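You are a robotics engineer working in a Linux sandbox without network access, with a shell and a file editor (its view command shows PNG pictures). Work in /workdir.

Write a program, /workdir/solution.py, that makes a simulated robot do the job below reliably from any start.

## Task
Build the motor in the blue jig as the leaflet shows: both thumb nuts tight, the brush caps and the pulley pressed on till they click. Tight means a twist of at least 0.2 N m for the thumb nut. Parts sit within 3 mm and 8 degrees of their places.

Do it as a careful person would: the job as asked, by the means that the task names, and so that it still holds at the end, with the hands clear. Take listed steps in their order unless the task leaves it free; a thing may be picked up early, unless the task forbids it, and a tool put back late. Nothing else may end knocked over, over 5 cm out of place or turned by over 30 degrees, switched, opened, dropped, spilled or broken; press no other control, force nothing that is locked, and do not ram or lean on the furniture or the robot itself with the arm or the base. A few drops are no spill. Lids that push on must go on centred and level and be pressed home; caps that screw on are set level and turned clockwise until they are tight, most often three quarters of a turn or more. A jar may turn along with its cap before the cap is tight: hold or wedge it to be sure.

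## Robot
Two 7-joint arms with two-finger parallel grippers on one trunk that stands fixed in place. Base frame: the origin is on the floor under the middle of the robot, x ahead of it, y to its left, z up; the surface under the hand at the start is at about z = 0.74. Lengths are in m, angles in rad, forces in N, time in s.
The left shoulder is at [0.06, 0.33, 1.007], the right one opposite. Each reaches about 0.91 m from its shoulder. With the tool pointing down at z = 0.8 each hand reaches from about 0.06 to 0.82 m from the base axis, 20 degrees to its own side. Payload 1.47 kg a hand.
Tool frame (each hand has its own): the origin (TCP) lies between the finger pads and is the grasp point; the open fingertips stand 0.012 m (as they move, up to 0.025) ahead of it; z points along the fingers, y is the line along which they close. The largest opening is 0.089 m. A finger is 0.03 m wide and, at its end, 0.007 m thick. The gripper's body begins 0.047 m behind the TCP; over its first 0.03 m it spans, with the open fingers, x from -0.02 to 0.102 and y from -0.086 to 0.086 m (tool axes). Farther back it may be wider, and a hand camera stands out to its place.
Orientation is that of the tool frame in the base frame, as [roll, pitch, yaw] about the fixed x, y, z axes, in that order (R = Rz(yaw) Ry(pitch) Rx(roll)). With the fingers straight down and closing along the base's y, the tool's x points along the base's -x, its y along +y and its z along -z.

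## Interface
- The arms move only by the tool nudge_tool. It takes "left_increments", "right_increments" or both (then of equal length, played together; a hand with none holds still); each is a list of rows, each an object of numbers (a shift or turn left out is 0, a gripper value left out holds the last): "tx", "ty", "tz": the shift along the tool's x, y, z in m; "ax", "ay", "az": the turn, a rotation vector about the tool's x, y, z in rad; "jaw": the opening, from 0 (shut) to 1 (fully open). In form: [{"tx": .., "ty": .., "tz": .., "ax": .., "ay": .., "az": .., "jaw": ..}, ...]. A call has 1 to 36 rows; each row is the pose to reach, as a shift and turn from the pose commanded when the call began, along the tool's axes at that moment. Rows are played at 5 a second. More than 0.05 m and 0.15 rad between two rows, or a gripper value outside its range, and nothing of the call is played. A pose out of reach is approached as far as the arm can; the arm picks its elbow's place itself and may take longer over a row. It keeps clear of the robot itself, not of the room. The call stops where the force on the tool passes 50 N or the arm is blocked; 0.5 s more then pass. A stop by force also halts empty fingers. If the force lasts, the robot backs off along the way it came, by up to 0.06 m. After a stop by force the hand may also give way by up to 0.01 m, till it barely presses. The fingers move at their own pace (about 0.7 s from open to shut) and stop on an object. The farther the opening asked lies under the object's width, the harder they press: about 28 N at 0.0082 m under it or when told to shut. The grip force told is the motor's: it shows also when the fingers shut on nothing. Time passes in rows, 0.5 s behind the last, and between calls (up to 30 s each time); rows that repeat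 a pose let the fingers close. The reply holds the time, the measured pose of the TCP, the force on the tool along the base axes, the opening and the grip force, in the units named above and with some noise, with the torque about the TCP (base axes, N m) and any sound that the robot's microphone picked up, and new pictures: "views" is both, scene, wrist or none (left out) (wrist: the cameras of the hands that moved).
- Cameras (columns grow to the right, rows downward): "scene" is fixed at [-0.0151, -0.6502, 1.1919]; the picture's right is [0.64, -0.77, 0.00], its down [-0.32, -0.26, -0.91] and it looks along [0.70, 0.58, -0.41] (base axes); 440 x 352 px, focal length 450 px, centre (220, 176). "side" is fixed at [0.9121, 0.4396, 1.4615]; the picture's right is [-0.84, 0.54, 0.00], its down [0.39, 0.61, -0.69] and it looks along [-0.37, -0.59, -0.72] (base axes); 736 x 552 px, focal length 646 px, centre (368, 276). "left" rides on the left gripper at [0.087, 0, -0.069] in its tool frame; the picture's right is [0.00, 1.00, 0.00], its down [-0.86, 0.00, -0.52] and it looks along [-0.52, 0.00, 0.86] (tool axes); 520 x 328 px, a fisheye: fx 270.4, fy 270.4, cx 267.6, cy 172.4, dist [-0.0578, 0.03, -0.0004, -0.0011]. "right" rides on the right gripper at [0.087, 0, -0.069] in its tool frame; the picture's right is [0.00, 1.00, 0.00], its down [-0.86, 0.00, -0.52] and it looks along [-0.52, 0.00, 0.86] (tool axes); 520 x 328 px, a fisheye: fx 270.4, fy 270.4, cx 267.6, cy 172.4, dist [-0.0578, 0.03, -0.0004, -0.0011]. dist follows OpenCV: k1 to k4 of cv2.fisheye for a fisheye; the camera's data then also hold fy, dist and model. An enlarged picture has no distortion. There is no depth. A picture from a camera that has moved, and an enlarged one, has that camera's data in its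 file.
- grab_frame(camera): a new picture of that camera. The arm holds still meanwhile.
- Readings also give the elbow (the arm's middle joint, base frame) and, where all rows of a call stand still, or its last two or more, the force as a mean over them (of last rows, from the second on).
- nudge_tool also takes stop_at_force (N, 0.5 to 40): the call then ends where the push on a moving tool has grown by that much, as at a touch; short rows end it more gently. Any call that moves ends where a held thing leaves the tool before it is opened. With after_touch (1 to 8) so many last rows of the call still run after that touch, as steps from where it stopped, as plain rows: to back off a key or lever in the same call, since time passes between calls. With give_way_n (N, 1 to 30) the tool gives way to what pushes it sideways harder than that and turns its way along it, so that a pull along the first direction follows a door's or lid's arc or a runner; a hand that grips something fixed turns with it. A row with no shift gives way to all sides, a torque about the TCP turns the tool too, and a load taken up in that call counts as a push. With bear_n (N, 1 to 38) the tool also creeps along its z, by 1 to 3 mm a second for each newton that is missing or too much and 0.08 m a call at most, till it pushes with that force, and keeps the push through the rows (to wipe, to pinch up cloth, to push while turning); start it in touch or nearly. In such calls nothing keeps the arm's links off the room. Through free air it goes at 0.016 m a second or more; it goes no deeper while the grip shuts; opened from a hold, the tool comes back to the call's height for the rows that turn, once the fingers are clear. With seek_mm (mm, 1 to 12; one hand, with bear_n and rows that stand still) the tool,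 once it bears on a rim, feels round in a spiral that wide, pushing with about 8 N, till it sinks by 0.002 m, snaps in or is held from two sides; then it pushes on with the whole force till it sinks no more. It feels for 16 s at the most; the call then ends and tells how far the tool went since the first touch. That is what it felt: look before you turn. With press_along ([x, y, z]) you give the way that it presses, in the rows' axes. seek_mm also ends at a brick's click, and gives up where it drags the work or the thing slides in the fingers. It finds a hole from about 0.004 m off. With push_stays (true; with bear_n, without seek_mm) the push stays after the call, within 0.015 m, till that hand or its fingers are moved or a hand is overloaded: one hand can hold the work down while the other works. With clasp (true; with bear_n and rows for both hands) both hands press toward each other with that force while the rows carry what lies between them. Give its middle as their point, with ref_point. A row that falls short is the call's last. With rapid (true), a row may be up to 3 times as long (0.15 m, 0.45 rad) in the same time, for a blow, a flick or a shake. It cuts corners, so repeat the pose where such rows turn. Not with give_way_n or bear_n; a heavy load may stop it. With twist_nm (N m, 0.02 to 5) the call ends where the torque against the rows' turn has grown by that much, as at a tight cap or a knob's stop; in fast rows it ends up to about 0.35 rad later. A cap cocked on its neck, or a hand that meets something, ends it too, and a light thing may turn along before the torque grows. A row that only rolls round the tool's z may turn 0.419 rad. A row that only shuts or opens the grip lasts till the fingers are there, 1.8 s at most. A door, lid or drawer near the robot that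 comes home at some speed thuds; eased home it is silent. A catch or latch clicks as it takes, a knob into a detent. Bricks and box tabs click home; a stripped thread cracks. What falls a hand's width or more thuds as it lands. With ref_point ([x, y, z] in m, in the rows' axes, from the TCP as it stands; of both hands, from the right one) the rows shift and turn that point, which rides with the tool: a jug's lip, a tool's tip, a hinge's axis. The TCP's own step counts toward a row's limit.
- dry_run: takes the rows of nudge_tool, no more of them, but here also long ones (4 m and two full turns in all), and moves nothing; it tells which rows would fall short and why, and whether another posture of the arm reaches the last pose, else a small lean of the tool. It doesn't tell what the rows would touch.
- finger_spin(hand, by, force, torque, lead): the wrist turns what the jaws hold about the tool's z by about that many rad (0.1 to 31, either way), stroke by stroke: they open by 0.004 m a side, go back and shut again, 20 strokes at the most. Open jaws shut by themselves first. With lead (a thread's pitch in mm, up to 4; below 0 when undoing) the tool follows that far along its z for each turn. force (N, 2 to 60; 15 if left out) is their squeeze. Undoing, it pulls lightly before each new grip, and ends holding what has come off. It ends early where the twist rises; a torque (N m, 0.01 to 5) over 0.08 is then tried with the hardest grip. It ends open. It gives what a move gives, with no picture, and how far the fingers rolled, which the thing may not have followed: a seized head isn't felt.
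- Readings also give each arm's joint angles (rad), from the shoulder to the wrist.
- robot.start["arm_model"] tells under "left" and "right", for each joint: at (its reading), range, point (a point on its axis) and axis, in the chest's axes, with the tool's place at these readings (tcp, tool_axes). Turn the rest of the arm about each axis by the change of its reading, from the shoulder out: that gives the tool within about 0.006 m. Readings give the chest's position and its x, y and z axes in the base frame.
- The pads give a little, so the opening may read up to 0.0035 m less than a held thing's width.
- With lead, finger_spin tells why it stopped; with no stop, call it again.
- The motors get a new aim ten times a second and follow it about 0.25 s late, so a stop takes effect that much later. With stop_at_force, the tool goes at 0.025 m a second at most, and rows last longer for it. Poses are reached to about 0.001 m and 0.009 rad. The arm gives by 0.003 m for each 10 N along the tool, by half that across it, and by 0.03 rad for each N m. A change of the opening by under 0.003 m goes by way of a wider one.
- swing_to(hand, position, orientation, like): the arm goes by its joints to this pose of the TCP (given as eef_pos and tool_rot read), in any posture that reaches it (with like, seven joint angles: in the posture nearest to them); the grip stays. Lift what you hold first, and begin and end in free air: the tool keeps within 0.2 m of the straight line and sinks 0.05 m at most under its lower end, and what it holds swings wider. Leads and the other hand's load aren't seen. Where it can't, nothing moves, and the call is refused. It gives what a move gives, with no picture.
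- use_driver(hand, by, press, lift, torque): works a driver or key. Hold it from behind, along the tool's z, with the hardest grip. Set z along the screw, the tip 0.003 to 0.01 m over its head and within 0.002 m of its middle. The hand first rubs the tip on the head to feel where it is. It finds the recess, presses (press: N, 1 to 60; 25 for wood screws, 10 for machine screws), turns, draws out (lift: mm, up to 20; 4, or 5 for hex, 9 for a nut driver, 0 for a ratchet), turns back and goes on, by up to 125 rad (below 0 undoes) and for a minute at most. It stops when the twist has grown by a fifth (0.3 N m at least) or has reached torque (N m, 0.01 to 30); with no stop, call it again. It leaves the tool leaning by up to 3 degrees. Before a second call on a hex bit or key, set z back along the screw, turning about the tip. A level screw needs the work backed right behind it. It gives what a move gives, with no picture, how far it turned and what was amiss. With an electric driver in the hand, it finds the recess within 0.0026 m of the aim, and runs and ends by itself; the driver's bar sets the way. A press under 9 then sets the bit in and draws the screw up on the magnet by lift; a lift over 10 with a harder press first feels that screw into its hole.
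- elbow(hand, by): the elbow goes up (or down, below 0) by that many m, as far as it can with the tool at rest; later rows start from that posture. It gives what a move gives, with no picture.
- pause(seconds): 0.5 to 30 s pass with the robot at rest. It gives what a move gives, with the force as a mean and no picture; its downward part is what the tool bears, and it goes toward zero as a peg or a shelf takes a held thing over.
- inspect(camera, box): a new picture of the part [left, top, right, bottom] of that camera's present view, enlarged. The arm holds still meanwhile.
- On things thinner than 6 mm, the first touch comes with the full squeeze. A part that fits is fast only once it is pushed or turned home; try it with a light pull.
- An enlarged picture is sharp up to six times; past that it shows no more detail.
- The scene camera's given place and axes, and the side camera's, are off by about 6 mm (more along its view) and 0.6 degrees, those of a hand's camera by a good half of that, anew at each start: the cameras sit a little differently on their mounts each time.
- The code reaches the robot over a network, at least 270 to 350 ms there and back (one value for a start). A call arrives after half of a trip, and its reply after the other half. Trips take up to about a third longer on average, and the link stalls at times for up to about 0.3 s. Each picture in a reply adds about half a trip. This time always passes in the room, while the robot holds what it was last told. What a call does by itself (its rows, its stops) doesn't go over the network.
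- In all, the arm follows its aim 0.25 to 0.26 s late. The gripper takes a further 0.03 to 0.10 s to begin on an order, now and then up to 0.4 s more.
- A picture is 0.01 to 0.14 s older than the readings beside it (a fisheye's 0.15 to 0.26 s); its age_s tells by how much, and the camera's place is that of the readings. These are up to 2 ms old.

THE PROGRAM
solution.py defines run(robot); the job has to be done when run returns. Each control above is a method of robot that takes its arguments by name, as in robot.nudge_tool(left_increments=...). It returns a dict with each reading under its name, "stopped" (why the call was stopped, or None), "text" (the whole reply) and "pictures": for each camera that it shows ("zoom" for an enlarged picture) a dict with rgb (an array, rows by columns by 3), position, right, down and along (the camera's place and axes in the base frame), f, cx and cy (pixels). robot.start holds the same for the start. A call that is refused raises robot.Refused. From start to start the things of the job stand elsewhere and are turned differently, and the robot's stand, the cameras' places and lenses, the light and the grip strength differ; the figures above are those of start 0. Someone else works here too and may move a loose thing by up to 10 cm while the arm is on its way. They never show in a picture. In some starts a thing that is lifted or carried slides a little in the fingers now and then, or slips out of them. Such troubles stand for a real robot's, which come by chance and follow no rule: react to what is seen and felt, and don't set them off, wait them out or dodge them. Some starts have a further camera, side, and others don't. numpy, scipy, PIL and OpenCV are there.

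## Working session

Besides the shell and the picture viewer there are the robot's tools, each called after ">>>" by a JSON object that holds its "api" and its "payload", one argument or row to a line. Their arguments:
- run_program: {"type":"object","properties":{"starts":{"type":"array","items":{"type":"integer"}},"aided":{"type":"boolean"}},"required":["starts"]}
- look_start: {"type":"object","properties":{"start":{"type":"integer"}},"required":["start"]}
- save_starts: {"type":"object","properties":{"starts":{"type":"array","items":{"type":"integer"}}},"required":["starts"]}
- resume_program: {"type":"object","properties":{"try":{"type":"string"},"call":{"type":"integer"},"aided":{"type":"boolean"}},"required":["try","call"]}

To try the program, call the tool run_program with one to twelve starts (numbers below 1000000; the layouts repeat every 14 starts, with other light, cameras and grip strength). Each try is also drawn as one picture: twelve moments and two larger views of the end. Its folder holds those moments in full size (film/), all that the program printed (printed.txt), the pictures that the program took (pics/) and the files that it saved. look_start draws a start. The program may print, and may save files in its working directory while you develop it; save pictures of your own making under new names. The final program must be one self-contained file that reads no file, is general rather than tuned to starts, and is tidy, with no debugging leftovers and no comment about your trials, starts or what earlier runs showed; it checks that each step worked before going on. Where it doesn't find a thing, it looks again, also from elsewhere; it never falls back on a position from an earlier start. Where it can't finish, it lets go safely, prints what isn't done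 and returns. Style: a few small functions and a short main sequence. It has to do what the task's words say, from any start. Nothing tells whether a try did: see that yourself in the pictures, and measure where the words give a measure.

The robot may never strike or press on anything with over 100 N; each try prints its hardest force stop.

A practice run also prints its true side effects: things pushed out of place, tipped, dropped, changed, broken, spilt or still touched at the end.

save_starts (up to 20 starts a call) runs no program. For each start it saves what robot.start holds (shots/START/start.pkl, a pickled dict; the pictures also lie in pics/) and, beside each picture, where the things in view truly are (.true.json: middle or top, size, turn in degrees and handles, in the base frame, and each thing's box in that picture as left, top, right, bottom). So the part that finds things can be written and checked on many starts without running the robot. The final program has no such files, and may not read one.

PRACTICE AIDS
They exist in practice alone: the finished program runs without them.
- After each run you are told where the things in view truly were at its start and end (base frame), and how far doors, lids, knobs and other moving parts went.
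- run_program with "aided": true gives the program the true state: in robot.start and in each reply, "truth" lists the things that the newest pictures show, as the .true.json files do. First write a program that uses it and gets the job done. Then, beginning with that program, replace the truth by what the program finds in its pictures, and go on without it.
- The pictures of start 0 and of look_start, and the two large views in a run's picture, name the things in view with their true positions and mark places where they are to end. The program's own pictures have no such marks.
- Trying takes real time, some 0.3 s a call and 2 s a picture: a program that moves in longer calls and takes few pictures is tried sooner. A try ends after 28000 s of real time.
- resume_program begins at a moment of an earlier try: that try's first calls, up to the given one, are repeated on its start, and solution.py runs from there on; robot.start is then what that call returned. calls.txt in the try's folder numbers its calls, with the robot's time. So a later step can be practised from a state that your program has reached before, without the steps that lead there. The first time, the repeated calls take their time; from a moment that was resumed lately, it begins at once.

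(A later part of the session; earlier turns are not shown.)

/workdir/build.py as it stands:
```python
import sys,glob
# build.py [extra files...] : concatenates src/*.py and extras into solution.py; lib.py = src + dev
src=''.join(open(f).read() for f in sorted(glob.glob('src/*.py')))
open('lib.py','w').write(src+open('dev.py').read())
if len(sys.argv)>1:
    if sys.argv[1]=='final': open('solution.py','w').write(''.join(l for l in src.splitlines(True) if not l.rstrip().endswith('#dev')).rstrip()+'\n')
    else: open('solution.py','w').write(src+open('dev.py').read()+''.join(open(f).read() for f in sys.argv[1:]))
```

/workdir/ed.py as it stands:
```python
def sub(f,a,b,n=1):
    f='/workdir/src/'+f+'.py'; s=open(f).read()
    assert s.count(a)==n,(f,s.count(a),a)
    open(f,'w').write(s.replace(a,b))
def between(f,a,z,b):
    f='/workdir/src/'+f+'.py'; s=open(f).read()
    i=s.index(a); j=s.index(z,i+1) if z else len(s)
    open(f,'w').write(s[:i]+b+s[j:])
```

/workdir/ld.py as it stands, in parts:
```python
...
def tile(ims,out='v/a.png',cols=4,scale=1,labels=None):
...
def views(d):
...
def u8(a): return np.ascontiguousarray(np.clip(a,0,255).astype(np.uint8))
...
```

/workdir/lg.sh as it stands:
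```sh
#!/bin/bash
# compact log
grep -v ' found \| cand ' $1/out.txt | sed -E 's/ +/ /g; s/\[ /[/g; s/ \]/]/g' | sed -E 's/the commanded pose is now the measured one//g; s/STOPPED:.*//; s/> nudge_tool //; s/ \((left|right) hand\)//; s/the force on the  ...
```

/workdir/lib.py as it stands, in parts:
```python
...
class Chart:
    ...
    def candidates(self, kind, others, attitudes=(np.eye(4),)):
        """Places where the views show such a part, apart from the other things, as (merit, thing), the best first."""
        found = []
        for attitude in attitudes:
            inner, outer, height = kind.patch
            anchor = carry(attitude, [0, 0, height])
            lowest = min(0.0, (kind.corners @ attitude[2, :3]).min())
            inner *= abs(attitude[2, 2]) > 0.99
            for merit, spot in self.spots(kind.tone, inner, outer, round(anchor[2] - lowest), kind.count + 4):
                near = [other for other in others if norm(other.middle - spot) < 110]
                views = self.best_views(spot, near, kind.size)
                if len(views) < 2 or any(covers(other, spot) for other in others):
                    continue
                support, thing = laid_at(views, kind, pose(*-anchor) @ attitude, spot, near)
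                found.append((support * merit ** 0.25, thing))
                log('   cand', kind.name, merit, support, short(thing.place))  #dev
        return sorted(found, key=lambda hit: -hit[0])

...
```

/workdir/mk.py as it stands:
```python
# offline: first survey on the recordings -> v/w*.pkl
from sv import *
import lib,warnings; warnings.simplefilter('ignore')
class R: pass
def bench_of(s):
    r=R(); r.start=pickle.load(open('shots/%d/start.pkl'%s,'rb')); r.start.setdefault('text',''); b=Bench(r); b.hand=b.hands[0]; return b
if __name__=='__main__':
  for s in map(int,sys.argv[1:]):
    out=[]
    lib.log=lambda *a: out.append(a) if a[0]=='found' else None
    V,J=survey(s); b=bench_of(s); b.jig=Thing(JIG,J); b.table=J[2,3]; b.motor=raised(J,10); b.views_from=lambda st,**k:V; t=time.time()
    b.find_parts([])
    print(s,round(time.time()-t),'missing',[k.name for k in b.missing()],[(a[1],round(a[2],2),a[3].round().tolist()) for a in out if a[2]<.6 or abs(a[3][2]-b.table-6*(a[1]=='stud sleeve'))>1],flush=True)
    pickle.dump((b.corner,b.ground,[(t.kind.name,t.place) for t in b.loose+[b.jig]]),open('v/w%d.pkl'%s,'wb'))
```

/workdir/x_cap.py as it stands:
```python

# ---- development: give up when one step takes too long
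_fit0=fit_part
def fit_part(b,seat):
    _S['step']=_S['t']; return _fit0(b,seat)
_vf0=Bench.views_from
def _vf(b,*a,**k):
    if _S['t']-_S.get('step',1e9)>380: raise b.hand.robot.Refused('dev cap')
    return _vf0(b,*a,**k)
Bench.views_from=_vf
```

View /workdir/v/a.png

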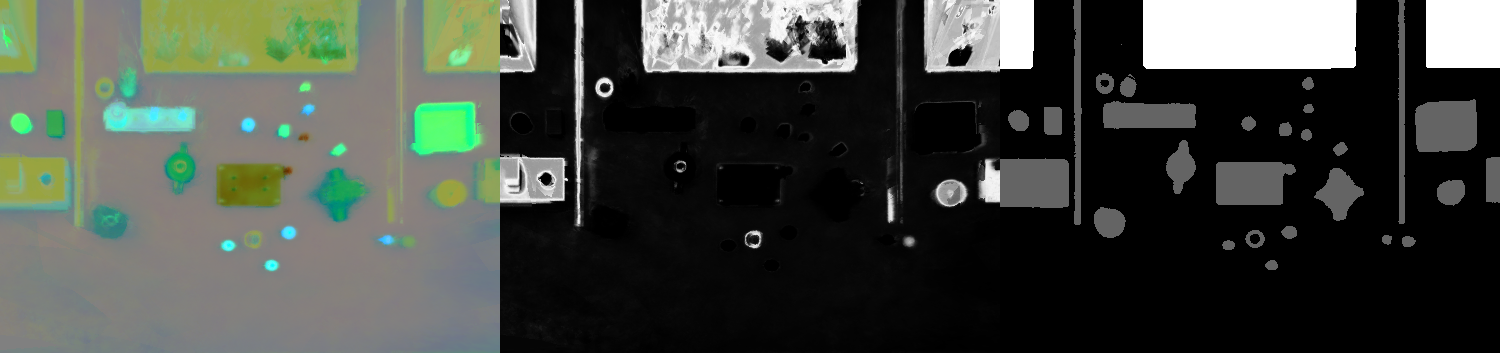

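```bash
cd /workdir && export OMP_NUM_THREADS=1 && python3 - <<'E'
from ed import *
sub('e_find','kind.count + 4','kind.count + 9')
E
python3 build.py; (timeout 550 python3 mock.py 0 1 2 3 4 5 6 > v/o1.txt 2>&1 &  timeout 550 python3 mock.py 7 8 9 10 11 12 13 > v/o2.txt 2>&1; wait); cat v/o1.txt v/o2.txt | grep -v "^    " | cut -c1-260
```

```text
0 cpu 28 t 788 calls 257 pics 98 rmature l 8.5 l40;  sleeve l 5.3 l10; il ring l 7.2 l10; rtridge l 9.0 l-20; rtridge STOP r 5.9 l30 set()
1 cpu 29 t 762 calls 254 pics 99 rmature STOP l 2.6 l-0; il ring r 6.2 l10; ze bush r 5.9 l10; ush cap r 6.1 l-0; ush cap r 6.0 l-0 set()
2 cpu 29 t 742 calls 254 pics 98 rmature r 5.8 l20;  sleeve l 5.4 l10;  sleeve l 5.1 l10; il ring l 6.9 l10; ush cap r 6.3 l-0; ush cap STOP r 5.7 l20 set()
3 cpu 29 t 774 calls 257 pics 98 rtridge STOP r 2.0 l-0;  collar r 7.5 l-0; il ring l 7.5 l20; ush cap r 5.9 l-0; ush cap l 5.4 l-0 set()
4 cpu 28 t 778 calls 263 pics 101  washer r 6.7 l10; rtridge STOP r 2.3 l-0; ush cap r 5.5 l-0; ush cap r 5.7 l-0; pulley STOP l 5.5 l20 set()
5 cpu 28 t 734 calls 250 pics 99 rmature STOP l 2.3 l-0;  washer l 6.0 l10; umb nut r 6.7 l20; ush cap r 6.7 l-0; ush cap r 6.1 l-0 set()
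6 cpu 24 t 729 calls 243 pics 95 il ring l 6.8 l10; ze bush l 6.5 l20; ush cap r 5.8 l-0; ush cap r 8.5 l-10 set()
7 cpu 37 t 786 calls 262 pics 101 rmature STOP l 2.8 l80; FIND; rmature l 8.1 l70;  sleeve l 5.4 l10;  sleeve l 5.1 l10; rtridge STOP r 3.6 l-0; ush cap r 6.1 l-0; ush cap r 8.3 l10 set()
8 cpu 25 t 735 calls 244 pics 95  sleeve l 5.3 l10; il ring l 7.1 l10;  washer r 6.0 l10; ush cap r 6.1 l-0; ush cap r 6.7 l-0 set()
9 cpu 25 t 741 calls 247 pics 95 il ring l 7.2 l20;  washer r 6.6 l10; rtridge l 8.4 l-20; ush cap r 5.4 l-0 set()
10 cpu 24 t 732 calls 248 pics 98  collar r 7.6 l20;  sleeve r 5.9 l20;  sleeve r 6.5 l20; il ring l 9.4 l30; ze bush r 6.4 l20; rtridge STOP r 4.2 l-0; ush cap r 5.1 l-0; ush cap r 5.4 l-0 set()
11 cpu 30 t 770 calls 260 pics 101  collar l 5.7 l-0;  sleeve l 5.4 l10;  sleeve l 5.1 l10; il ring l 6.7 l10; rtridge STOP r 2.5 l-0; rtridge STOP r 5.1 l-10; ush cap r 5.1 l-0; ush cap r 6.0 l-0 set()
12 cpu 29 t 802 calls 266 pics 101 rmature l 6.0 l20;  sleeve l 5.4 l10;  sleeve l 5.2 l10; il ring r 8.5 l30; umb nut r 5.0 l-0; rtridge STOP l 9.6 l50; ush cap r 6.0 l-0; ush cap STOP r 6.5 l30; ush cap l 5.5 l-0 set()
13 cpu 27 t 773 calls 258 pics 98  washer STOP r 2.6 l-0;  collar r 7.8 l-10; il ring l 5.5 l-0; ush cap r 5.9 l-0; ush cap r 5.9 l-0 set()
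```

```bash
cd /workdir && python3 build.py x_cap.py && cp -r src src_022 && df -h . | tail -1
```

```text
/dev/vda        252G  4.5G   77G   6% /
```

>>> {"api": "run_program", "payload": {
  "starts": [59,60,61,62,63,64,65,66,67,68,69,70]
}}

```text
start 59: the program ran to its end; ended at 1114 s after 459 calls; force stops 0; side effects: none; picture: runs/022_start59/film.png
truly, at the start (base frame, m): studded end bell middle [0.422, 0.095, 0.8], turned 25.0 degrees; bronze bush middle [0.516, 0.117, 0.749], turned -17.0 degrees; bronze bush middle [0.533, 0.065, 0.749], turned -71.0 degrees; oil ring middle [0.756, 0.273, 0.744], turned -1.0 degrees; oil ring middle [0.781, 0.176, 0.744], turned -141.0 degrees; field ring middle [0.635, 0.171, 0.766], turned 98.0 degrees; armature middle [0.392, -0.029, 0.799], turned 136.0 degrees; stud sleeve middle [0.699, 0.147, 0.785], turned -90.0 degrees; stud sleeve middle [0.699, 0.089, 0.785], turned -90.0 degrees; thrust collar middle [0.596, 0.031, 0.744], turned -123.0 degrees; top end bell middle [0.453, -0.214, 0.764], turned -159.0 degrees; thick washer middle [0.64, -0.178, 0.744], turned 34.0 degrees; brush cartridge middle [0.468, -0.026, 0.75], turned 97.0 degrees; thick washer middle [0.732, -0.221, 0.744], turned -5.0 degrees; brush cartridge middle [0.502, -0.038, 0.75], turned -157.0 degrees; thumb nut middle [0.57, -0.28, 0.747], turned -149.0 degrees
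truly, at the end (base frame, m): studded end bell middle [0.565, -0.045, 0.81], turned 90.0 degrees; bronze bush middle [0.565, -0.045, 0.767], turned -61.0 degrees; bronze bush middle [0.565, -0.045, 0.856], turned -42.0 degrees; oil ring middle [0.564, -0.044, 0.764], turned -88.0 degrees; oil ring middle [0.565, -0.045, 0.851], turned -157.0 degrees; field ring middle [0.565, -0.045, 0.788], turned 23.0 degrees; armature middle [0.565, -0.045, 0.819], turned 137.0 degrees; stud sleeve middle [0.564, -0.09, 0.799], turned -121.0 degrees; stud sleeve middle [0.564, 0.001, 0.799], turned 166.0 degrees; thrust collar middle [0.565, -0.045, 0.836], turned -102.0 degrees; top end bell middle [0.565, -0.045, 0.832], turned -90.0 degrees; thick washer middle [0.565, -0.091, 0.851], turned 50.0 degrees; brush cartridge middle [0.524, -0.045, 0.83], turned 89.0 degrees; thick washer middle [0.564, 0.001, 0.851], turned -110.0 degrees; brush cartridge middle [0.606, -0.045, 0.83], turned 90.0 degrees; thumb nut middle [0.565, -0.091, 0.862], turned 132.0 degrees
The motor is built.

start 60: the program ran to its end; ended at 1045 s after 454 calls; force stops 0; side effects: none; picture: runs/022_start60/film.png
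truly, at the start (base frame, m): studded end bell middle [0.394, 0.241, 0.8], turned -91.0 degrees; bronze bush middle [0.342, 0.013, 0.749], turned -88.0 degrees; bronze bush middle [0.68, 0.032, 0.749], turned 100.0 degrees; oil ring middle [0.398, -0.003, 0.744], turned 53.0 degrees; oil ring middle [0.597, 0.253, 0.744], turned -65.0 degrees; field ring middle [0.555, 0.134, 0.766], turned -93.0 degrees; armature middle [0.701, 0.341, 0.799], turned -63.0 degrees; stud sleeve middle [0.699, 0.197, 0.785], turned -90.0 degrees; stud sleeve middle [0.699, 0.139, 0.785], turned -90.0 degrees; thrust collar middle [0.524, 0.292, 0.744], turned -15.0 degrees; top end bell middle [0.543, -0.171, 0.764], turned -56.0 degrees; thick washer middle [0.442, -0.333, 0.744], turned 176.0 degrees; brush cartridge middle [0.664, -0.231, 0.75], turned -50.0 degrees; thick washer middle [0.771, -0.289, 0.744], turned 51.0 degrees; brush cartridge middle [0.489, -0.003, 0.75], turned -4.0 degrees; thumb nut middle [0.485, 0.215, 0.747], turned 65.0 degrees
truly, at the end (base frame, m): studded end bell middle [0.565, 0.005, 0.81], turned -90.0 degrees; bronze bush middle [0.565, 0.005, 0.767], turned -117.0 degrees; bronze bush middle [0.565, 0.005, 0.856], turned 130.0 degrees; oil ring middle [0.565, 0.005, 0.764], turned 38.0 degrees; oil ring middle [0.565, 0.004, 0.851], turned -82.0 degrees; field ring middle [0.564, 0.005, 0.788], turned -153.0 degrees; armature middle [0.565, 0.005, 0.819], turned -108.0 degrees; stud sleeve middle [0.564, -0.04, 0.799], turned -149.0 degrees; stud sleeve middle [0.564, 0.052, 0.799], turned -118.0 degrees; thrust collar middle [0.565, 0.005, 0.836], turned -44.0 degrees; top end bell middle [0.565, 0.005, 0.832], turned 89.0 degrees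; thick washer middle [0.564, -0.041, 0.851], turned -155.0 degrees; brush cartridge middle [0.606, 0.005, 0.83], turned -91.0 degrees; thick washer middle [0.565, 0.051, 0.851], turned 112.0 degrees; brush cartridge middle [0.524, 0.005, 0.83], turned -90.0 degrees; thumb nut middle [0.564, -0.041, 0.862], turned -53.0 degrees
The motor is built.

start 61: the program ran to its end; ended at 1075 s after 464 calls; force stops 0; side effects: none; picture: runs/022_start61/film.png
truly, at the start (base frame, m): studded end bell middle [0.381, 0.237, 0.8], turned 161.0 degrees; bronze bush middle [0.422, 0.057, 0.749], turned 12.0 degrees; bronze bush middle [0.714, 0.121, 0.749], turned -15.0 degrees; oil ring middle [0.555, 0.239, 0.744], turned -101.0 degrees; oil ring middle [0.625, 0.17, 0.744], turned -94.0 degrees; field ring middle [0.337, 0.131, 0.766], turned 53.0 degrees; armature middle [0.58, 0.044, 0.809], turned -115.0 degrees; stud sleeve middle [0.699, 0.247, 0.785], turned -90.0 degrees; stud sleeve middle [0.699, 0.189, 0.785], turned -90.0 degrees; thrust collar middle [0.647, 0.012, 0.744], turned -136.0 degrees; top end bell middle [0.429, -0.099, 0.764], turned -87.0 degrees; thick washer middle [0.69, 0.006, 0.744], turned -178.0 degrees; brush cartridge middle [0.496, -0.259, 0.75], turned -79.0 degrees; thick washer middle [0.594, -0.164, 0.744], turned 163.0 degrees; brush cartridge middle [0.622, -0.053, 0.75], turned -33.0 degrees; thumb nut middle [0.751, -0.055, 0.747], turned -50.0 degrees
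truly, at the end (base frame, m): studded end bell middle [0.565, 0.056, 0.81], turned -90.0 degrees; bronze bush middle [0.565, 0.055, 0.856], turned 17.0 degrees; bronze bush middle [0.565, 0.056, 0.767], turned -45.0 degrees; oil ring middle [0.565, 0.056, 0.764], turned -145.0 degrees; oil ring middle [0.564, 0.055, 0.851], turned -110.0 degrees; field ring middle [0.565, 0.056, 0.788], turned 8.0 degrees; armature middle [0.565, 0.056, 0.819], turned -129.0 degrees; stud sleeve middle [0.565, 0.01, 0.799], turned -135.0 degrees; stud sleeve middle [0.565, 0.102, 0.799], turned -120.0 degrees; thrust collar middle [0.564, 0.056, 0.836], turned -136.0 degrees; top end bell middle [0.565, 0.055, 0.832], turned -90.0 degrees; thick washer middle [0.565, 0.102, 0.851], turned -177.0 degrees; brush cartridge middle [0.606, 0.056, 0.83], turned -91.0 degrees; thick washer middle [0.564, 0.01, 0.851], turned 178.0 degrees; brush cartridge middle [0.524, 0.056, 0.83], turned -91.0 degrees; thumb nut middle [0.565, 0.102, 0.862], turned 1.0 degrees
Looking again, as the bronze bush is not where it was.
The motor is built.

start 62: the program ran to its end; ended at 947 s after 426 calls; force stops 0; side effects: none; picture: runs/022_start62/film.png
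truly, at the start (base frame, m): studded end bell middle [0.371, 0.205, 0.8], turned -97.0 degrees; bronze bush middle [0.609, 0.307, 0.749], turned -171.0 degrees; bronze bush middle [0.823, 0.259, 0.749], turned 100.0 degrees; oil ring middle [0.799, 0.363, 0.744], turned -127.0 degrees; oil ring middle [0.662, 0.083, 0.744], turned -12.0 degrees; field ring middle [0.406, 0.088, 0.766], turned -106.0 degrees; armature middle [0.605, 0.184, 0.799], turned -101.0 degrees; stud sleeve middle [0.699, 0.247, 0.785], turned -90.0 degrees; stud sleeve middle [0.699, 0.189, 0.785], turned -90.0 degrees; thrust collar middle [0.589, 0.359, 0.744], turned 108.0 degrees; top end bell middle [0.447, -0.035, 0.764], turned 67.0 degrees; thick washer middle [0.575, -0.177, 0.744], turned 109.0 degrees; brush cartridge middle [0.623, -0.145, 0.75], turned -132.0 degrees; thick washer middle [0.56, -0.129, 0.744], turned 158.0 degrees; brush cartridge middle [0.629, -0.179, 0.75], turned 84.0 degrees; thumb nut middle [0.57, -0.068, 0.747], turned 164.0 degrees
truly, at the end (base frame, m): studded end bell middle [0.564, 0.056, 0.81], turned -89.0 degrees; bronze bush middle [0.564, 0.056, 0.767], turned 117.0 degrees; bronze bush middle [0.565, 0.056, 0.856], turned 116.0 degrees; oil ring middle [0.565, 0.056, 0.851], turned -157.0 degrees; oil ring middle [0.564, 0.057, 0.764], turned -52.0 degrees; field ring middle [0.564, 0.056, 0.788], turned -150.0 degrees; armature middle [0.565, 0.056, 0.819], turned -130.0 degrees; stud sleeve middle [0.565, 0.01, 0.799], turned -153.0 degrees; stud sleeve middle [0.564, 0.103, 0.799], turned -149.0 degrees; thrust collar middle [0.565, 0.056, 0.836], turned 75.0 degrees; top end bell middle [0.565, 0.056, 0.832], turned 90.0 degrees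; thick washer middle [0.564, 0.01, 0.851], turned 125.0 degrees; brush cartridge middle [0.606, 0.056, 0.83], turned 90.0 degrees; thick washer middle [0.564, 0.102, 0.851], turned -170.0 degrees; brush cartridge middle [0.524, 0.056, 0.83], turned 90.0 degrees; thumb nut middle [0.564, 0.102, 0.862], turned -79.0 degrees
The motor is built.

start 63: the program ran to its end; ended at 1296 s after 527 calls; force stops 0; side effects: none; picture: runs/022_start63/film.png
truly, at the start (base frame, m): studded end bell middle [0.551, 0.042, 0.8], turned -12.0 degrees; bronze bush middle [0.617, 0.166, 0.749], turned -135.0 degrees; bronze bush middle [0.473, -0.117, 0.749], turned -114.0 degrees; oil ring middle [0.436, 0.065, 0.744], turned 129.0 degrees; oil ring middle [0.549, 0.193, 0.744], turned -24.0 degrees; field ring middle [0.702, -0.103, 0.766], turned -60.0 degrees; armature middle [0.787, 0.227, 0.757], turned 124.0 degrees; stud sleeve middle [0.699, 0.097, 0.785], turned -90.0 degrees; stud sleeve middle [0.699, 0.039, 0.785], turned -90.0 degrees; thrust collar middle [0.758, -0.359, 0.744], turned -45.0 degrees; top end bell middle [0.375, -0.096, 0.764], turned 109.0 degrees; thick washer middle [0.652, -0.384, 0.744], turned -161.0 degrees; brush cartridge middle [0.463, -0.436, 0.75], turned -89.0 degrees; thick washer middle [0.584, -0.336, 0.744], turned -79.0 degrees; brush cartridge middle [0.629, -0.146, 0.75], turned -12.0 degrees; thumb nut middle [0.591, -0.241, 0.747], turned -156.0 degrees
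truly, at the end (base frame, m): studded end bell middle [0.564, -0.096, 0.81], turned -90.0 degrees; bronze bush middle [0.564, -0.097, 0.856], turned -158.0 degrees; bronze bush middle [0.564, -0.096, 0.767], turned -52.0 degrees; oil ring middle [0.564, -0.096, 0.764], turned 144.0 degrees; oil ring middle [0.564, -0.097, 0.851], turned -53.0 degrees; field ring middle [0.565, -0.096, 0.788], turned 0.0 degrees; armature middle [0.564, -0.096, 0.819], turned 124.0 degrees; stud sleeve middle [0.564, -0.141, 0.799], turned -119.0 degrees; stud sleeve middle [0.563, -0.05, 0.799], turned -105.0 degrees; thrust collar middle [0.564, -0.096, 0.836], turned 16.0 degrees; top end bell middle [0.565, -0.096, 0.832], turned 90.0 degrees; thick washer middle [0.565, -0.05, 0.851], turned -102.0 degrees; brush cartridge middle [0.606, -0.097, 0.83], turned -90.0 degrees; thick washer middle [0.565, -0.142, 0.851], turned -64.0 degrees; brush cartridge middle [0.524, -0.096, 0.83], turned 90.0 degrees; thumb nut middle [0.564, -0.05, 0.862], turned -119.0 degrees
Looking again, as the brush cartridge slipped out of the fingers.
Looking again, as the brush cap slipped out of the fingers.
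The motor is built.

start 64: the program ran to its end; ended at 963 s after 430 calls; force stops 0; side effects: none; picture: runs/022_start64/film.png
truly, at the start (base frame, m): studded end bell middle [0.535, 0.014, 0.8], turned -128.0 degrees; bronze bush middle [0.672, -0.186, 0.749], turned -171.0 degrees; bronze bush middle [0.425, -0.097, 0.749], turned -19.0 degrees; oil ring middle [0.371, 0.05, 0.744], turned 133.0 degrees; oil ring middle [0.758, 0.17, 0.744], turned -160.0 degrees; field ring middle [0.458, 0.13, 0.766], turned -84.0 degrees; armature middle [0.563, 0.162, 0.799], turned -100.0 degrees; stud sleeve middle [0.699, 0.047, 0.785], turned -90.0 degrees; stud sleeve middle [0.699, -0.011, 0.785], turned -90.0 degrees; thrust collar middle [0.537, -0.252, 0.744], turned 103.0 degrees; top end bell middle [0.429, -0.449, 0.764], turned -147.0 degrees; thick washer middle [0.753, -0.47, 0.744], turned -148.0 degrees; brush cartridge middle [0.691, -0.127, 0.75], turned -139.0 degrees; thick washer middle [0.582, -0.44, 0.744], turned -136.0 degrees; brush cartridge middle [0.659, -0.362, 0.75], turned 158.0 degrees; thumb nut middle [0.384, -0.19, 0.747], turned 153.0 degrees
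truly, at the end (base frame, m): studded end bell middle [0.565, -0.146, 0.81], turned -90.0 degrees; bronze bush middle [0.565, -0.146, 0.856], turned -175.0 degrees; bronze bush middle [0.565, -0.146, 0.767], turned 24.0 degrees; oil ring middle [0.565, -0.145, 0.764], turned 147.0 degrees; oil ring middle [0.565, -0.145, 0.851], turned 170.0 degrees; field ring middle [0.565, -0.146, 0.788], turned -54.0 degrees; armature middle [0.565, -0.145, 0.819], turned -145.0 degrees; stud sleeve middle [0.564, -0.099, 0.799], turned -15.0 degrees; stud sleeve middle [0.565, -0.191, 0.799], turned -105.0 degrees; thrust collar middle [0.565, -0.145, 0.836], turned 88.0 degrees; top end bell middle [0.565, -0.146, 0.832], turned -90.0 degrees; thick washer middle [0.565, -0.1, 0.851], turned -118.0 degrees; brush cartridge middle [0.525, -0.145, 0.83], turned -92.0 degrees; thick washer middle [0.565, -0.192, 0.851], turned -106.0 degrees; brush cartridge middle [0.606, -0.146, 0.83], turned 91.0 degrees; thumb nut middle [0.565, -0.192, 0.862], turned 24.0 degrees
The motor is built.

start 65: the program ran to its end; ended at 1034 s after 451 calls; force stops 0; side effects: none; picture: runs/022_start65/film.png
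truly, at the start (base frame, m): studded end bell middle [0.44, 0.014, 0.8], turned -19.0 degrees; bronze bush middle [0.673, 0.342, 0.749], turned -77.0 degrees; bronze bush middle [0.689, -0.026, 0.749], turned -84.0 degrees; oil ring middle [0.585, 0.13, 0.744], turned 77.0 degrees; oil ring middle [0.811, 0.346, 0.744], turned -89.0 degrees; field ring middle [0.418, 0.285, 0.766], turned 141.0 degrees; armature middle [0.374, 0.113, 0.799], turned 94.0 degrees; stud sleeve middle [0.699, 0.197, 0.785], turned -90.0 degrees; stud sleeve middle [0.699, 0.139, 0.785], turned -90.0 degrees; thrust collar middle [0.639, 0.079, 0.744], turned 153.0 degrees; top end bell middle [0.526, -0.162, 0.764], turned 19.0 degrees; thick washer middle [0.383, -0.079, 0.744], turned 126.0 degrees; brush cartridge middle [0.729, 0.035, 0.75], turned -175.0 degrees; thick washer middle [0.73, -0.073, 0.744], turned -127.0 degrees; brush cartridge middle [0.697, -0.199, 0.75], turned 146.0 degrees; thumb nut middle [0.5, 0.221, 0.747], turned 137.0 degrees
truly, at the end (base frame, m): studded end bell middle [0.565, 0.006, 0.81], turned -90.0 degrees; bronze bush middle [0.564, 0.006, 0.767], turned 149.0 degrees; bronze bush middle [0.565, 0.005, 0.856], turned -83.0 degrees; oil ring middle [0.565, 0.006, 0.764], turned 63.0 degrees; oil ring middle [0.564, 0.005, 0.851], turned -116.0 degrees; field ring middle [0.565, 0.006, 0.788], turned 67.0 degrees; armature middle [0.564, 0.005, 0.819], turned 79.0 degrees; stud sleeve middle [0.565, -0.039, 0.799], turned -135.0 degrees; stud sleeve middle [0.564, 0.052, 0.799], turned -120.0 degrees; thrust collar middle [0.564, 0.006, 0.836], turned 124.0 degrees; top end bell middle [0.565, 0.005, 0.832], turned 90.0 degrees; thick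 washer middle [0.565, -0.04, 0.851], turned 110.0 degrees; brush cartridge middle [0.524, 0.005, 0.83], turned 90.0 degrees; thick washer middle [0.565, 0.052, 0.851], turned -140.0 degrees; brush cartridge middle [0.606, 0.006, 0.83], turned 89.0 degrees; thumb nut middle [0.565, -0.04, 0.862], turned 15.0 degrees
Looking again, as the oil ring is not where it was.
The motor is built.

start 66: the program ran to its end; ended at 1073 s after 462 calls; force stops 0; side effects: none; picture: runs/022_start66/film.png
truly, at the start (base frame, m): studded end bell middle [0.472, -0.158, 0.8], turned -38.0 degrees; bronze bush middle [0.377, 0.032, 0.749], turned -9.0 degrees; bronze bush middle [0.794, -0.128, 0.749], turned 107.0 degrees; oil ring middle [0.84, 0.139, 0.744], turned -171.0 degrees; oil ring middle [0.455, 0.15, 0.744], turned -40.0 degrees; field ring middle [0.588, 0.05, 0.766], turned -78.0 degrees; armature middle [0.666, 0.064, 0.799], turned 143.0 degrees; stud sleeve middle [0.749, -0.003, 0.785], turned -90.0 degrees; stud sleeve middle [0.749, -0.061, 0.785], turned -90.0 degrees; thrust collar middle [0.812, -0.298, 0.744], turned -180.0 degrees; top end bell middle [0.522, -0.32, 0.764], turned 45.0 degrees; thick washer middle [0.633, -0.291, 0.744], turned 118.0 degrees; brush cartridge middle [0.688, -0.167, 0.75], turned 171.0 degrees; thick washer middle [0.715, -0.264, 0.744], turned 52.0 degrees; brush cartridge middle [0.648, -0.364, 0.75], turned 6.0 degrees; thumb nut middle [0.744, -0.358, 0.747], turned 52.0 degrees
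truly, at the end (base frame, m): studded end bell middle [0.615, -0.195, 0.81], turned -90.0 degrees; bronze bush middle [0.615, -0.195, 0.767], turned 21.0 degrees; bronze bush middle [0.615, -0.195, 0.856], turned 95.0 degrees; oil ring middle [0.615, -0.195, 0.851], turned 158.0 degrees; oil ring middle [0.615, -0.195, 0.764], turned -24.0 degrees; field ring middle [0.615, -0.194, 0.788], turned -52.0 degrees; armature middle [0.615, -0.195, 0.819], turned 173.0 degrees; stud sleeve middle [0.614, -0.148, 0.799], turned -118.0 degrees; stud sleeve middle [0.615, -0.241, 0.799], turned -91.0 degrees; thrust collar middle [0.615, -0.194, 0.836], turned 164.0 degrees; top end bell middle [0.615, -0.195, 0.832], turned 90.0 degrees; thick washer middle [0.615, -0.149, 0.851], turned -1.0 degrees; brush cartridge middle [0.574, -0.195, 0.83], turned -90.0 degrees; thick washer middle [0.615, -0.241, 0.851], turned 67.0 degrees; brush cartridge middle [0.656, -0.195, 0.83], turned 92.0 degrees; thumb nut middle [0.615, -0.241, 0.862], turned -29.0 degrees
Looking again, as the top end bell is not where it was.
The motor is built.

start 67: the program ran to its end; ended at 1063 s after 462 calls; force stops 0; side effects: none; picture: runs/022_start67/film.png
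truly, at the start (base frame, m): studded end bell middle [0.424, -0.058, 0.8], turned -67.0 degrees; bronze bush middle [0.598, 0.074, 0.749], turned -142.0 degrees; bronze bush middle [0.539, 0.021, 0.749], turned -92.0 degrees; oil ring middle [0.764, 0.209, 0.744], turned -115.0 degrees; oil ring middle [0.361, 0.147, 0.744], turned 107.0 degrees; field ring middle [0.49, 0.141, 0.766], turned 59.0 degrees; armature middle [0.608, 0.136, 0.799], turned 112.0 degrees; stud sleeve middle [0.699, 0.097, 0.785], turned -90.0 degrees; stud sleeve middle [0.699, 0.039, 0.785], turned -90.0 degrees; thrust collar middle [0.659, 0.104, 0.744], turned 115.0 degrees; top end bell middle [0.452, -0.215, 0.764], turned 98.0 degrees; thick washer middle [0.47, -0.362, 0.744], turned 85.0 degrees; brush cartridge middle [0.613, -0.176, 0.75], turned -52.0 degrees; thick washer middle [0.492, -0.319, 0.744], turned 180.0 degrees; brush cartridge middle [0.641, -0.116, 0.75], turned 171.0 degrees; thumb nut middle [0.688, -0.269, 0.747], turned 117.0 degrees
truly, at the end (base frame, m): studded end bell middle [0.564, -0.095, 0.81], turned -90.0 degrees; bronze bush middle [0.565, -0.095, 0.856], turned -131.0 degrees; bronze bush middle [0.564, -0.095, 0.767], turned -61.0 degrees; oil ring middle [0.565, -0.096, 0.851], turned -158.0 degrees; oil ring middle [0.565, -0.095, 0.764], turned 108.0 degrees; field ring middle [0.564, -0.095, 0.788], turned 13.0 degrees; armature middle [0.564, -0.095, 0.819], turned 82.0 degrees; stud sleeve middle [0.565, -0.14, 0.799], turned -121.0 degrees; stud sleeve middle [0.565, -0.049, 0.799], turned -90.0 degrees; thrust collar middle [0.564, -0.095, 0.836], turned 52.0 degrees; top end bell middle [0.564, -0.095, 0.832], turned 90.0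 degrees; thick washer middle [0.565, -0.049, 0.851], turned 121.0 degrees; brush cartridge middle [0.524, -0.095, 0.83], turned 90.0 degrees; thick washer middle [0.564, -0.141, 0.851], turned -167.0 degrees; brush cartridge middle [0.606, -0.095, 0.83], turned 90.0 degrees; thumb nut middle [0.564, -0.049, 0.862], turned -175.0 degrees
The motor is built.

start 68: the program ran to its end; ended at 1169 s after 488 calls; force stops 0; side effects: none; picture: runs/022_start68/film.png
truly, at the start (base frame, m): studded end bell middle [0.463, 0.077, 0.8], turned -99.0 degrees; bronze bush middle [0.567, 0.25, 0.749], turned 70.0 degrees; bronze bush middle [0.655, 0.318, 0.749], turned -92.0 degrees; oil ring middle [0.562, 0.193, 0.744], turned -11.0 degrees; oil ring middle [0.788, -0.011, 0.744], turned -141.0 degrees; field ring middle [0.461, 0.229, 0.766], turned -61.0 degrees; armature middle [0.794, 0.208, 0.799], turned -87.0 degrees; stud sleeve middle [0.749, 0.197, 0.785], turned -90.0 degrees; stud sleeve middle [0.749, 0.139, 0.785], turned -90.0 degrees; thrust collar middle [0.715, -0.129, 0.744], turned 141.0 degrees; top end bell middle [0.615, -0.135, 0.764], turned -90.0 degrees; thick washer middle [0.375, -0.059, 0.744], turned -35.0 degrees; brush cartridge middle [0.522, -0.016, 0.75], turned -51.0 degrees; thick washer middle [0.576, -0.267, 0.744], turned 126.0 degrees; brush cartridge middle [0.734, 0.01, 0.75], turned 106.0 degrees; thumb nut middle [0.756, -0.291, 0.747], turned 40.0 degrees
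truly, at the end (base frame, m): studded end bell middle [0.614, 0.007, 0.81], turned -90.0 degrees; bronze bush middle [0.614, 0.007, 0.767], turned 9.0 degrees; bronze bush middle [0.615, 0.006, 0.856], turned -135.0 degrees; oil ring middle [0.614, 0.007, 0.764], turned -23.0 degrees; oil ring middle [0.614, 0.006, 0.851], turned -141.0 degrees; field ring middle [0.614, 0.006, 0.788], turned -122.0 degrees; armature middle [0.614, 0.006, 0.819], turned -146.0 degrees; stud sleeve middle [0.615, -0.04, 0.799], turned -121.0 degrees; stud sleeve middle [0.614, 0.053, 0.799], turned -30.0 degrees; thrust collar middle [0.614, 0.007, 0.836], turned 157.0 degrees; top end bell middle [0.614, 0.006, 0.832], turned 90.0 degrees; thick washer middle [0.614, -0.04, 0.851], turned -51.0 degrees; brush cartridge middle [0.655, 0.006, 0.83], turned 89.0 degrees; thick washer middle [0.615, 0.052, 0.851], turned 155.0 degrees; brush cartridge middle [0.574, 0.006, 0.83], turned 90.0 degrees; thumb nut middle [0.614, 0.053, 0.862], turned 155.0 degrees
Looking again, as the oil ring is not where it was.
The motor is built.

start 69: the program ran to its end; ended at 1044 s after 464 calls; force stops 0; side effects: none; picture: runs/022_start69/film.png
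truly, at the start (base frame, m): studded end bell middle [0.597, 0.143, 0.8], turned 172.0 degrees; bronze bush middle [0.401, -0.039, 0.749], turned -3.0 degrees; bronze bush middle [0.44, 0.047, 0.749], turned -102.0 degrees; oil ring middle [0.762, 0.295, 0.744], turned 73.0 degrees; oil ring middle [0.453, -0.006, 0.744], turned 166.0 degrees; field ring middle [0.484, 0.285, 0.766], turned 40.0 degrees; armature middle [0.75, 0.246, 0.799], turned 143.0 degrees; stud sleeve middle [0.699, 0.197, 0.785], turned -90.0 degrees; stud sleeve middle [0.699, 0.139, 0.785], turned -90.0 degrees; thrust collar middle [0.763, -0.112, 0.744], turned -90.0 degrees; top end bell middle [0.541, -0.172, 0.764], turned -85.0 degrees; thick washer middle [0.593, -0.075, 0.744], turned 143.0 degrees; brush cartridge middle [0.713, -0.113, 0.75], turned 174.0 degrees; thick washer middle [0.661, -0.108, 0.744], turned -78.0 degrees; brush cartridge middle [0.451, -0.27, 0.75], turned -101.0 degrees; thumb nut middle [0.466, -0.075, 0.747], turned -172.0 degrees
truly, at the end (base frame, m): studded end bell middle [0.564, 0.005, 0.81], turned 90.0 degrees; bronze bush middle [0.565, 0.004, 0.856], turned 0.0 degrees; bronze bush middle [0.564, 0.005, 0.767], turned -147.0 degrees; oil ring middle [0.565, 0.004, 0.851], turned 28.0 degrees; oil ring middle [0.564, 0.005, 0.764], turned 150.0 degrees; field ring middle [0.565, 0.004, 0.788], turned -35.0 degrees; armature middle [0.564, 0.004, 0.819], turned 84.0 degrees; stud sleeve middle [0.565, -0.041, 0.799], turned 166.0 degrees; stud sleeve middle [0.564, 0.05, 0.799], turned 166.0 degrees; thrust collar middle [0.565, 0.005, 0.836], turned 15.0 degrees; top end bell middle [0.565, 0.004, 0.832], turned -90.0 degrees; thick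 washer middle [0.565, -0.041, 0.851], turned 52.0 degrees; brush cartridge middle [0.524, 0.004, 0.83], turned 90.0 degrees; thick washer middle [0.564, 0.05, 0.851], turned -108.0 degrees; brush cartridge middle [0.606, 0.004, 0.83], turned -90.0 degrees; thumb nut middle [0.565, -0.041, 0.862], turned 37.0 degrees
Looking again, as the pulley slipped out of the fingers.
The motor is built.

start 70: the program ran to its end; ended at 1253 s after 491 calls; force stops 0; side effects: none; picture: runs/022_start70/film.png
truly, at the start (base frame, m): studded end bell middle [0.621, 0.004, 0.8], turned 106.0 degrees; bronze bush middle [0.52, 0.153, 0.749], turned 7.0 degrees; bronze bush middle [0.482, 0.066, 0.749], turned 126.0 degrees; oil ring middle [0.417, 0.17, 0.744], turned -154.0 degrees; oil ring middle [0.751, 0.118, 0.744], turned -72.0 degrees; field ring middle [0.665, 0.172, 0.766], turned -85.0 degrees; armature middle [0.877, 0.114, 0.799], turned -122.0 degrees; stud sleeve middle [0.699, 0.047, 0.785], turned -90.0 degrees; stud sleeve middle [0.699, -0.011, 0.785], turned -90.0 degrees; thrust collar middle [0.465, -0.168, 0.744], turned -73.0 degrees; top end bell middle [0.577, -0.287, 0.764], turned -77.0 degrees; thick washer middle [0.583, -0.42, 0.744], turned -113.0 degrees; brush cartridge middle [0.502, -0.191, 0.75], turned 106.0 degrees; thick washer middle [0.488, -0.072, 0.744], turned 15.0 degrees; brush cartridge middle [0.758, -0.275, 0.75], turned -170.0 degrees; thumb nut middle [0.714, -0.386, 0.747], turned 18.0 degrees
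truly, at the end (base frame, m): studded end bell middle [0.564, -0.144, 0.81], turned 90.0 degrees; bronze bush middle [0.565, -0.144, 0.856], turned -28.0 degrees; bronze bush middle [0.564, -0.144, 0.767], turned 156.0 degrees; oil ring middle [0.564, -0.144, 0.764], turned -155.0 degrees; oil ring middle [0.565, -0.144, 0.851], turned -102.0 degrees; field ring middle [0.564, -0.144, 0.788], turned -146.0 degrees; armature middle [0.564, -0.144, 0.819], turned -105.0 degrees; stud sleeve middle [0.564, -0.097, 0.799], turned -15.0 degrees; stud sleeve middle [0.564, -0.19, 0.799], turned -75.0 degrees; thrust collar middle [0.565, -0.144, 0.836], turned -27.0 degrees; top end bell middle [0.565, -0.144, 0.832], turned 90.0 degrees; thick washer middle [0.564, -0.19, 0.851], turned -85.0 degrees; brush cartridge middle [0.606, -0.144, 0.83], turned 90.0 degrees; thick washer middle [0.564, -0.098, 0.851], turned -91.0 degrees; brush cartridge middle [0.524, -0.144, 0.83], turned -90.0 degrees; thumb nut middle [0.564, -0.098, 0.862], turned 99.0 degrees
The motor is built.
```

```bash
cd /workdir; export OMP_NUM_THREADS=1; cat > endv.py <<'E'
from ld import *
import re
ims=[];lab=[]
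for d in sorted(glob.glob('runs/%s_*'%sys.argv[1])):
    V=views(d); ims.append(u8(V[-1].rgb)[40:480,40:480]); lab.append(d[-2:])
tile(ims,cols=6,scale=.62,labels=lab)
E
python3 endv.py 022; for d in runs/022_*; do echo -n "${d: -2} "; ./lg.sh $d | grep -A1 ": T" | grep stroke | awk '{printf "tw %s turned %s grip %s; ",$5,$6,$7}'; echo -n " snaps: "; grep -c "heard: .*\(snap\|click\)" $d/out.txt; done; grep -h "heard" runs/022_*/out.txt | sed -E "s/.*heard: //; s/'.*//" | sort | uniq -c; ls runs/022_start59/film
```

```text
59 tw 0.2 turned 62.02 grip 26.7; tw 0.2 turned 61.57 grip 26.8;  snaps: 3
60 tw 0.24 turned 40.03 grip 26.8; tw 0.24 turned 37.27 grip 27.1;  snaps: 3
61 tw 0.24 turned 40.01 grip 27.7; tw 0.24 turned 37.13 grip 28.0;  snaps: 3
62 tw 0.24 turned 39.87 grip 25.9; tw 0.24 turned 38.27 grip 25.8;  snaps: 3
63 tw 0.24 turned 40.3 grip 27.8; tw 0.24 turned 50.85 grip 27.7;  snaps: 3
64 tw 0.24 turned 40.07 grip 28.0; tw 0.24 turned 37.19 grip 27.9;  snaps: 3
65 tw 0.24 turned 40.09 grip 27.8; tw 0.24 turned 37.12 grip 27.7;  snaps: 3
66 tw 0.24 turned 40.75 grip 27.7; tw 0.24 turned 39.55 grip 28.1;  snaps: 3
67 tw 0.24 turned 39.75 grip 27.5; tw 0.24 turned 37.01 grip 27.7;  snaps: 3
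68 tw 0.2 turned 61.27 grip 21.9; tw 0.24 turned 39.54 grip 21.7;  snaps: 3
69 tw 0.24 turned 39.79 grip 27.6; tw 0.24 turned 36.99 grip 27.6;  snaps: 3
70 tw 0.2 turned 73.16 grip 20.9; tw 0.2 turned 111.14 grip 20.9;  snaps: 3
     36 snap
      2 thud
00_0s.png
01_41s.png
02_83s.png
03_109s.png
04_179s.png
05_254s.png
06_355s.png
07_497s.png
08_682s.png
09_807s.png
10_959s.png
11_1114s.png
```

View /workdir/v/a.png

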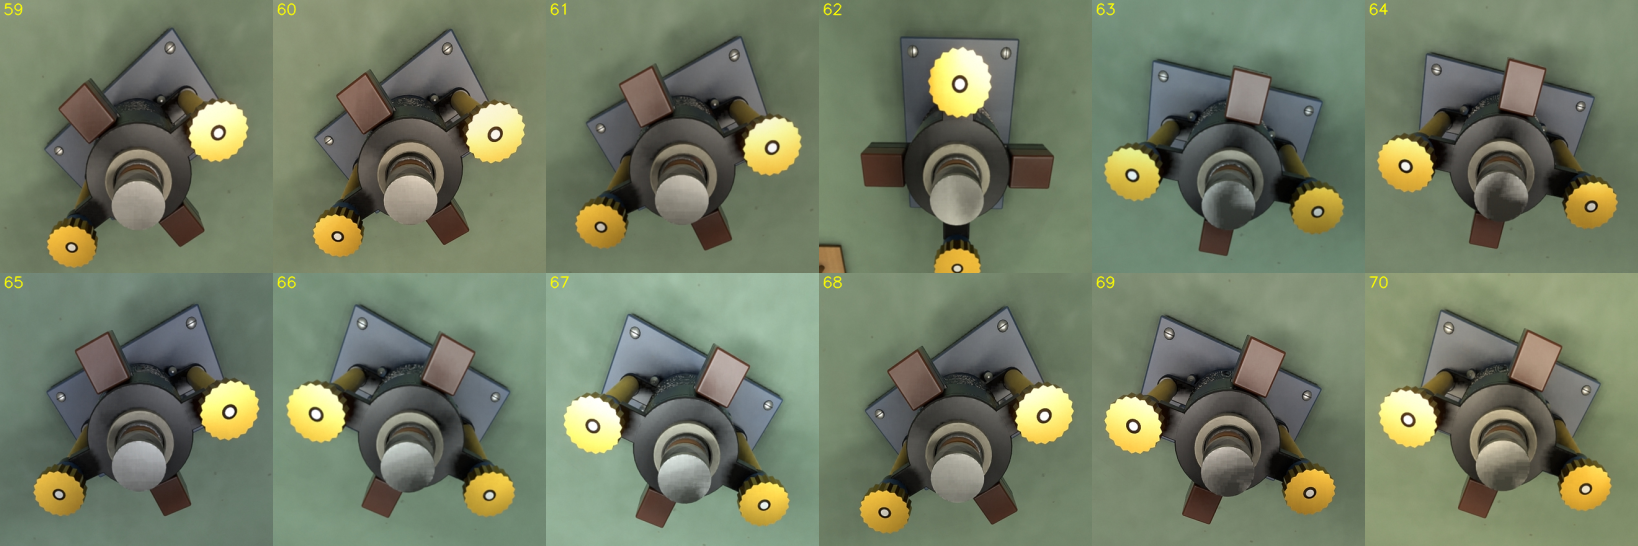

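```bash
cd /workdir && for d in 022_start59 022_start68 022_start70 022_start63 021_start54; do echo $d; ./lg.sh runs/$d | grep "stroke\|: T" | sed -E 's/^\[[0-9]+ c([0-9]+) v[0-9]+\]/\1/; s/ stroke//' | awk '/T/{printf "STOP "; next} {printf "c%s %.0f:%s%s ",$1,$3,$5,"(" $NF}'; echo; done; for d in runs/021_* runs/019_*; do echo -n "${d: -2} "; ./lg.sh $d | grep -A1 ": T" | grep stroke | awk '{printf "%s/%s/%s; ",$5,$6,$7}'; done
```

```text
022_start59
c314 39:-0.01(-0.16] c316 45:0.02(1.34] c318 50:0.08(-1.16] c320 56:0.22(-0.96] c322 61:0.13(0.74] STOP c324 62:-0.15(0.14] c357 39:-0.01(-1.06] c359 44:0.16(-0.36] c361 50:0.16(0.54] c363 55:0.08(-0.56] c365 61:0.14(-0.56] STOP c367 62:-0.1(0.64] 
022_start68
c324 39:0.03(-1.44] c326 44:0.15(-1.34] c328 50:0.19(-1.34] c330 55:0.17(-1.44] c332 61:0.05(-1.44] STOP c334 61:-0.1(-1.24] c368 39:0.13(-0.94] STOP c370 40:-0.13(-0.94] 
022_start70
c310 39:0.02(-0.89] c312 44:0.05(-1.09] c314 50:0.14(-1.39] c316 56:0.16(-1.19] c318 61:0.09(-1.09] c320 67:0.04(-1.29] c322 72:0.12(-1.49] STOP c324 73:-0.11(0.11] c357 39:0.09(-0.39] c359 44:0.06(-0.79] c361 50:0.11(-0.89] c363 55:0.12(-0.79] c365 61:0.07(-0.59] c367 66:0.08(-1.09] c369 72:0.11(-1.09] c371 77:0.09(-0.99] c373 83:0.09(-1.09] c375 88:0.12(-0.79] c377 94:0.09(-1.89] c379 100:0.02(-0.89] c381 105:0.06(-1.09] c383 111:0.05(-0.59] STOP c385 111:-0.03(-1.19] 
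022_start63
c339 34:0.01(-1.33] c341 40:0.08(-1.93] STOP c343 40:-0.06(-0.93] c376 39:0.14(-1.83] c378 45:0.12(-2.03] c380 50:0.11(-2.23] STOP c382 51:-0.14(-1.83] 
021_start54
c346 39:0.04(-0.45] c348 44:0.13(-1.35] c350 50:0.07(-1.25] c352 55:0.02(-1.35] c354 61:0.08(-1.25] STOP c356 62:-0.1(-0.05] 
46 0.24/39.84/27.6; 0.24/37.15/27.6; 47 0.24/39.67/27.9; 0.24/37.13/27.8; 48 0.24/39.92/28.6; 0.24/37.07/27.9; 50 0.24/39.86/27.7; 0.24/38.97/27.7; 51 0.24/40.35/28.0; 52 0.2/62.97/23.5; 0.2/61.85/23.6; 53 0.24/40.04/28.1; 0.24/36.94/28.0; 54 0.2/62.12/24.7; 55 0.24/39.98/27.9; 0.24/37.09/28.4; 56 0.24/39.9/26.3; 0.24/40.59/26.2; 57 0.24/40.55/27.6; 0.24/37.73/27.5; 58 0.24/44.58/27.5; 0.24/41.21/28.1; 42 43 44 0.24/40.29/27.4; 45 
```

```bash
cd /workdir && ls x_*.py; grep -l finger_spin runs/*/calls.txt; grep -h -m3 "finger_spin" runs/*/out.txt runs/*/printed.txt | head -8 | cut -c1-300; sed -n '355,360p' runs/022_start70/calls.txt; grep "c3[45][0-9] " runs/022_start70/out.txt | cut -c1-200
```

```text
x_body.py
x_cap.py
x_drop.py
x_flip.py
x_mot.py
x_none.py
x_survey.py
runs/010_start13/calls.txt
runs/013_start26/calls.txt
runs/015_start26/calls.txt
[673 c348 v119]    > finger_spin ['fingers rolled: 19.024', 'strokes: 7'] 
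[733 c349 v119]    > finger_spin ['fingers rolled: 15.708', 'strokes: 6'] 
[779 c350 v119]    > finger_spin ['fingers rolled: 5.986', 'strokes: 5', 'stopped: it turns too hard, or the strokes slip, at about 0.26 N m'] STOPPED:it turns too hard, or the strokes slip, at about 0.26 N m
355 865.8 s nudge_tool
356 870.5 s nudge_tool
357 876.5 s nudge_tool
358 881.1 s nudge_tool
359 888.8 s nudge_tool
360 893.0 s nudge_tool
[813 c342 v104]   motor 0.76 [-0.51 -0.33  0.26]
[813 c342 v104]   sits 0.63 [0.64 0.79 0.  ]
[876 c357 v104]   stroke 0.24 38.66 20.6 0.09 [1.7 0.9 0.3] [ 0.82 -0.74 -0.39]
[888 c359 v104]   stroke 0.24 44.2 21.0 0.06 [-2.8 -0.8 -1.3] [ 1.22 -1.34 -0.79]
```

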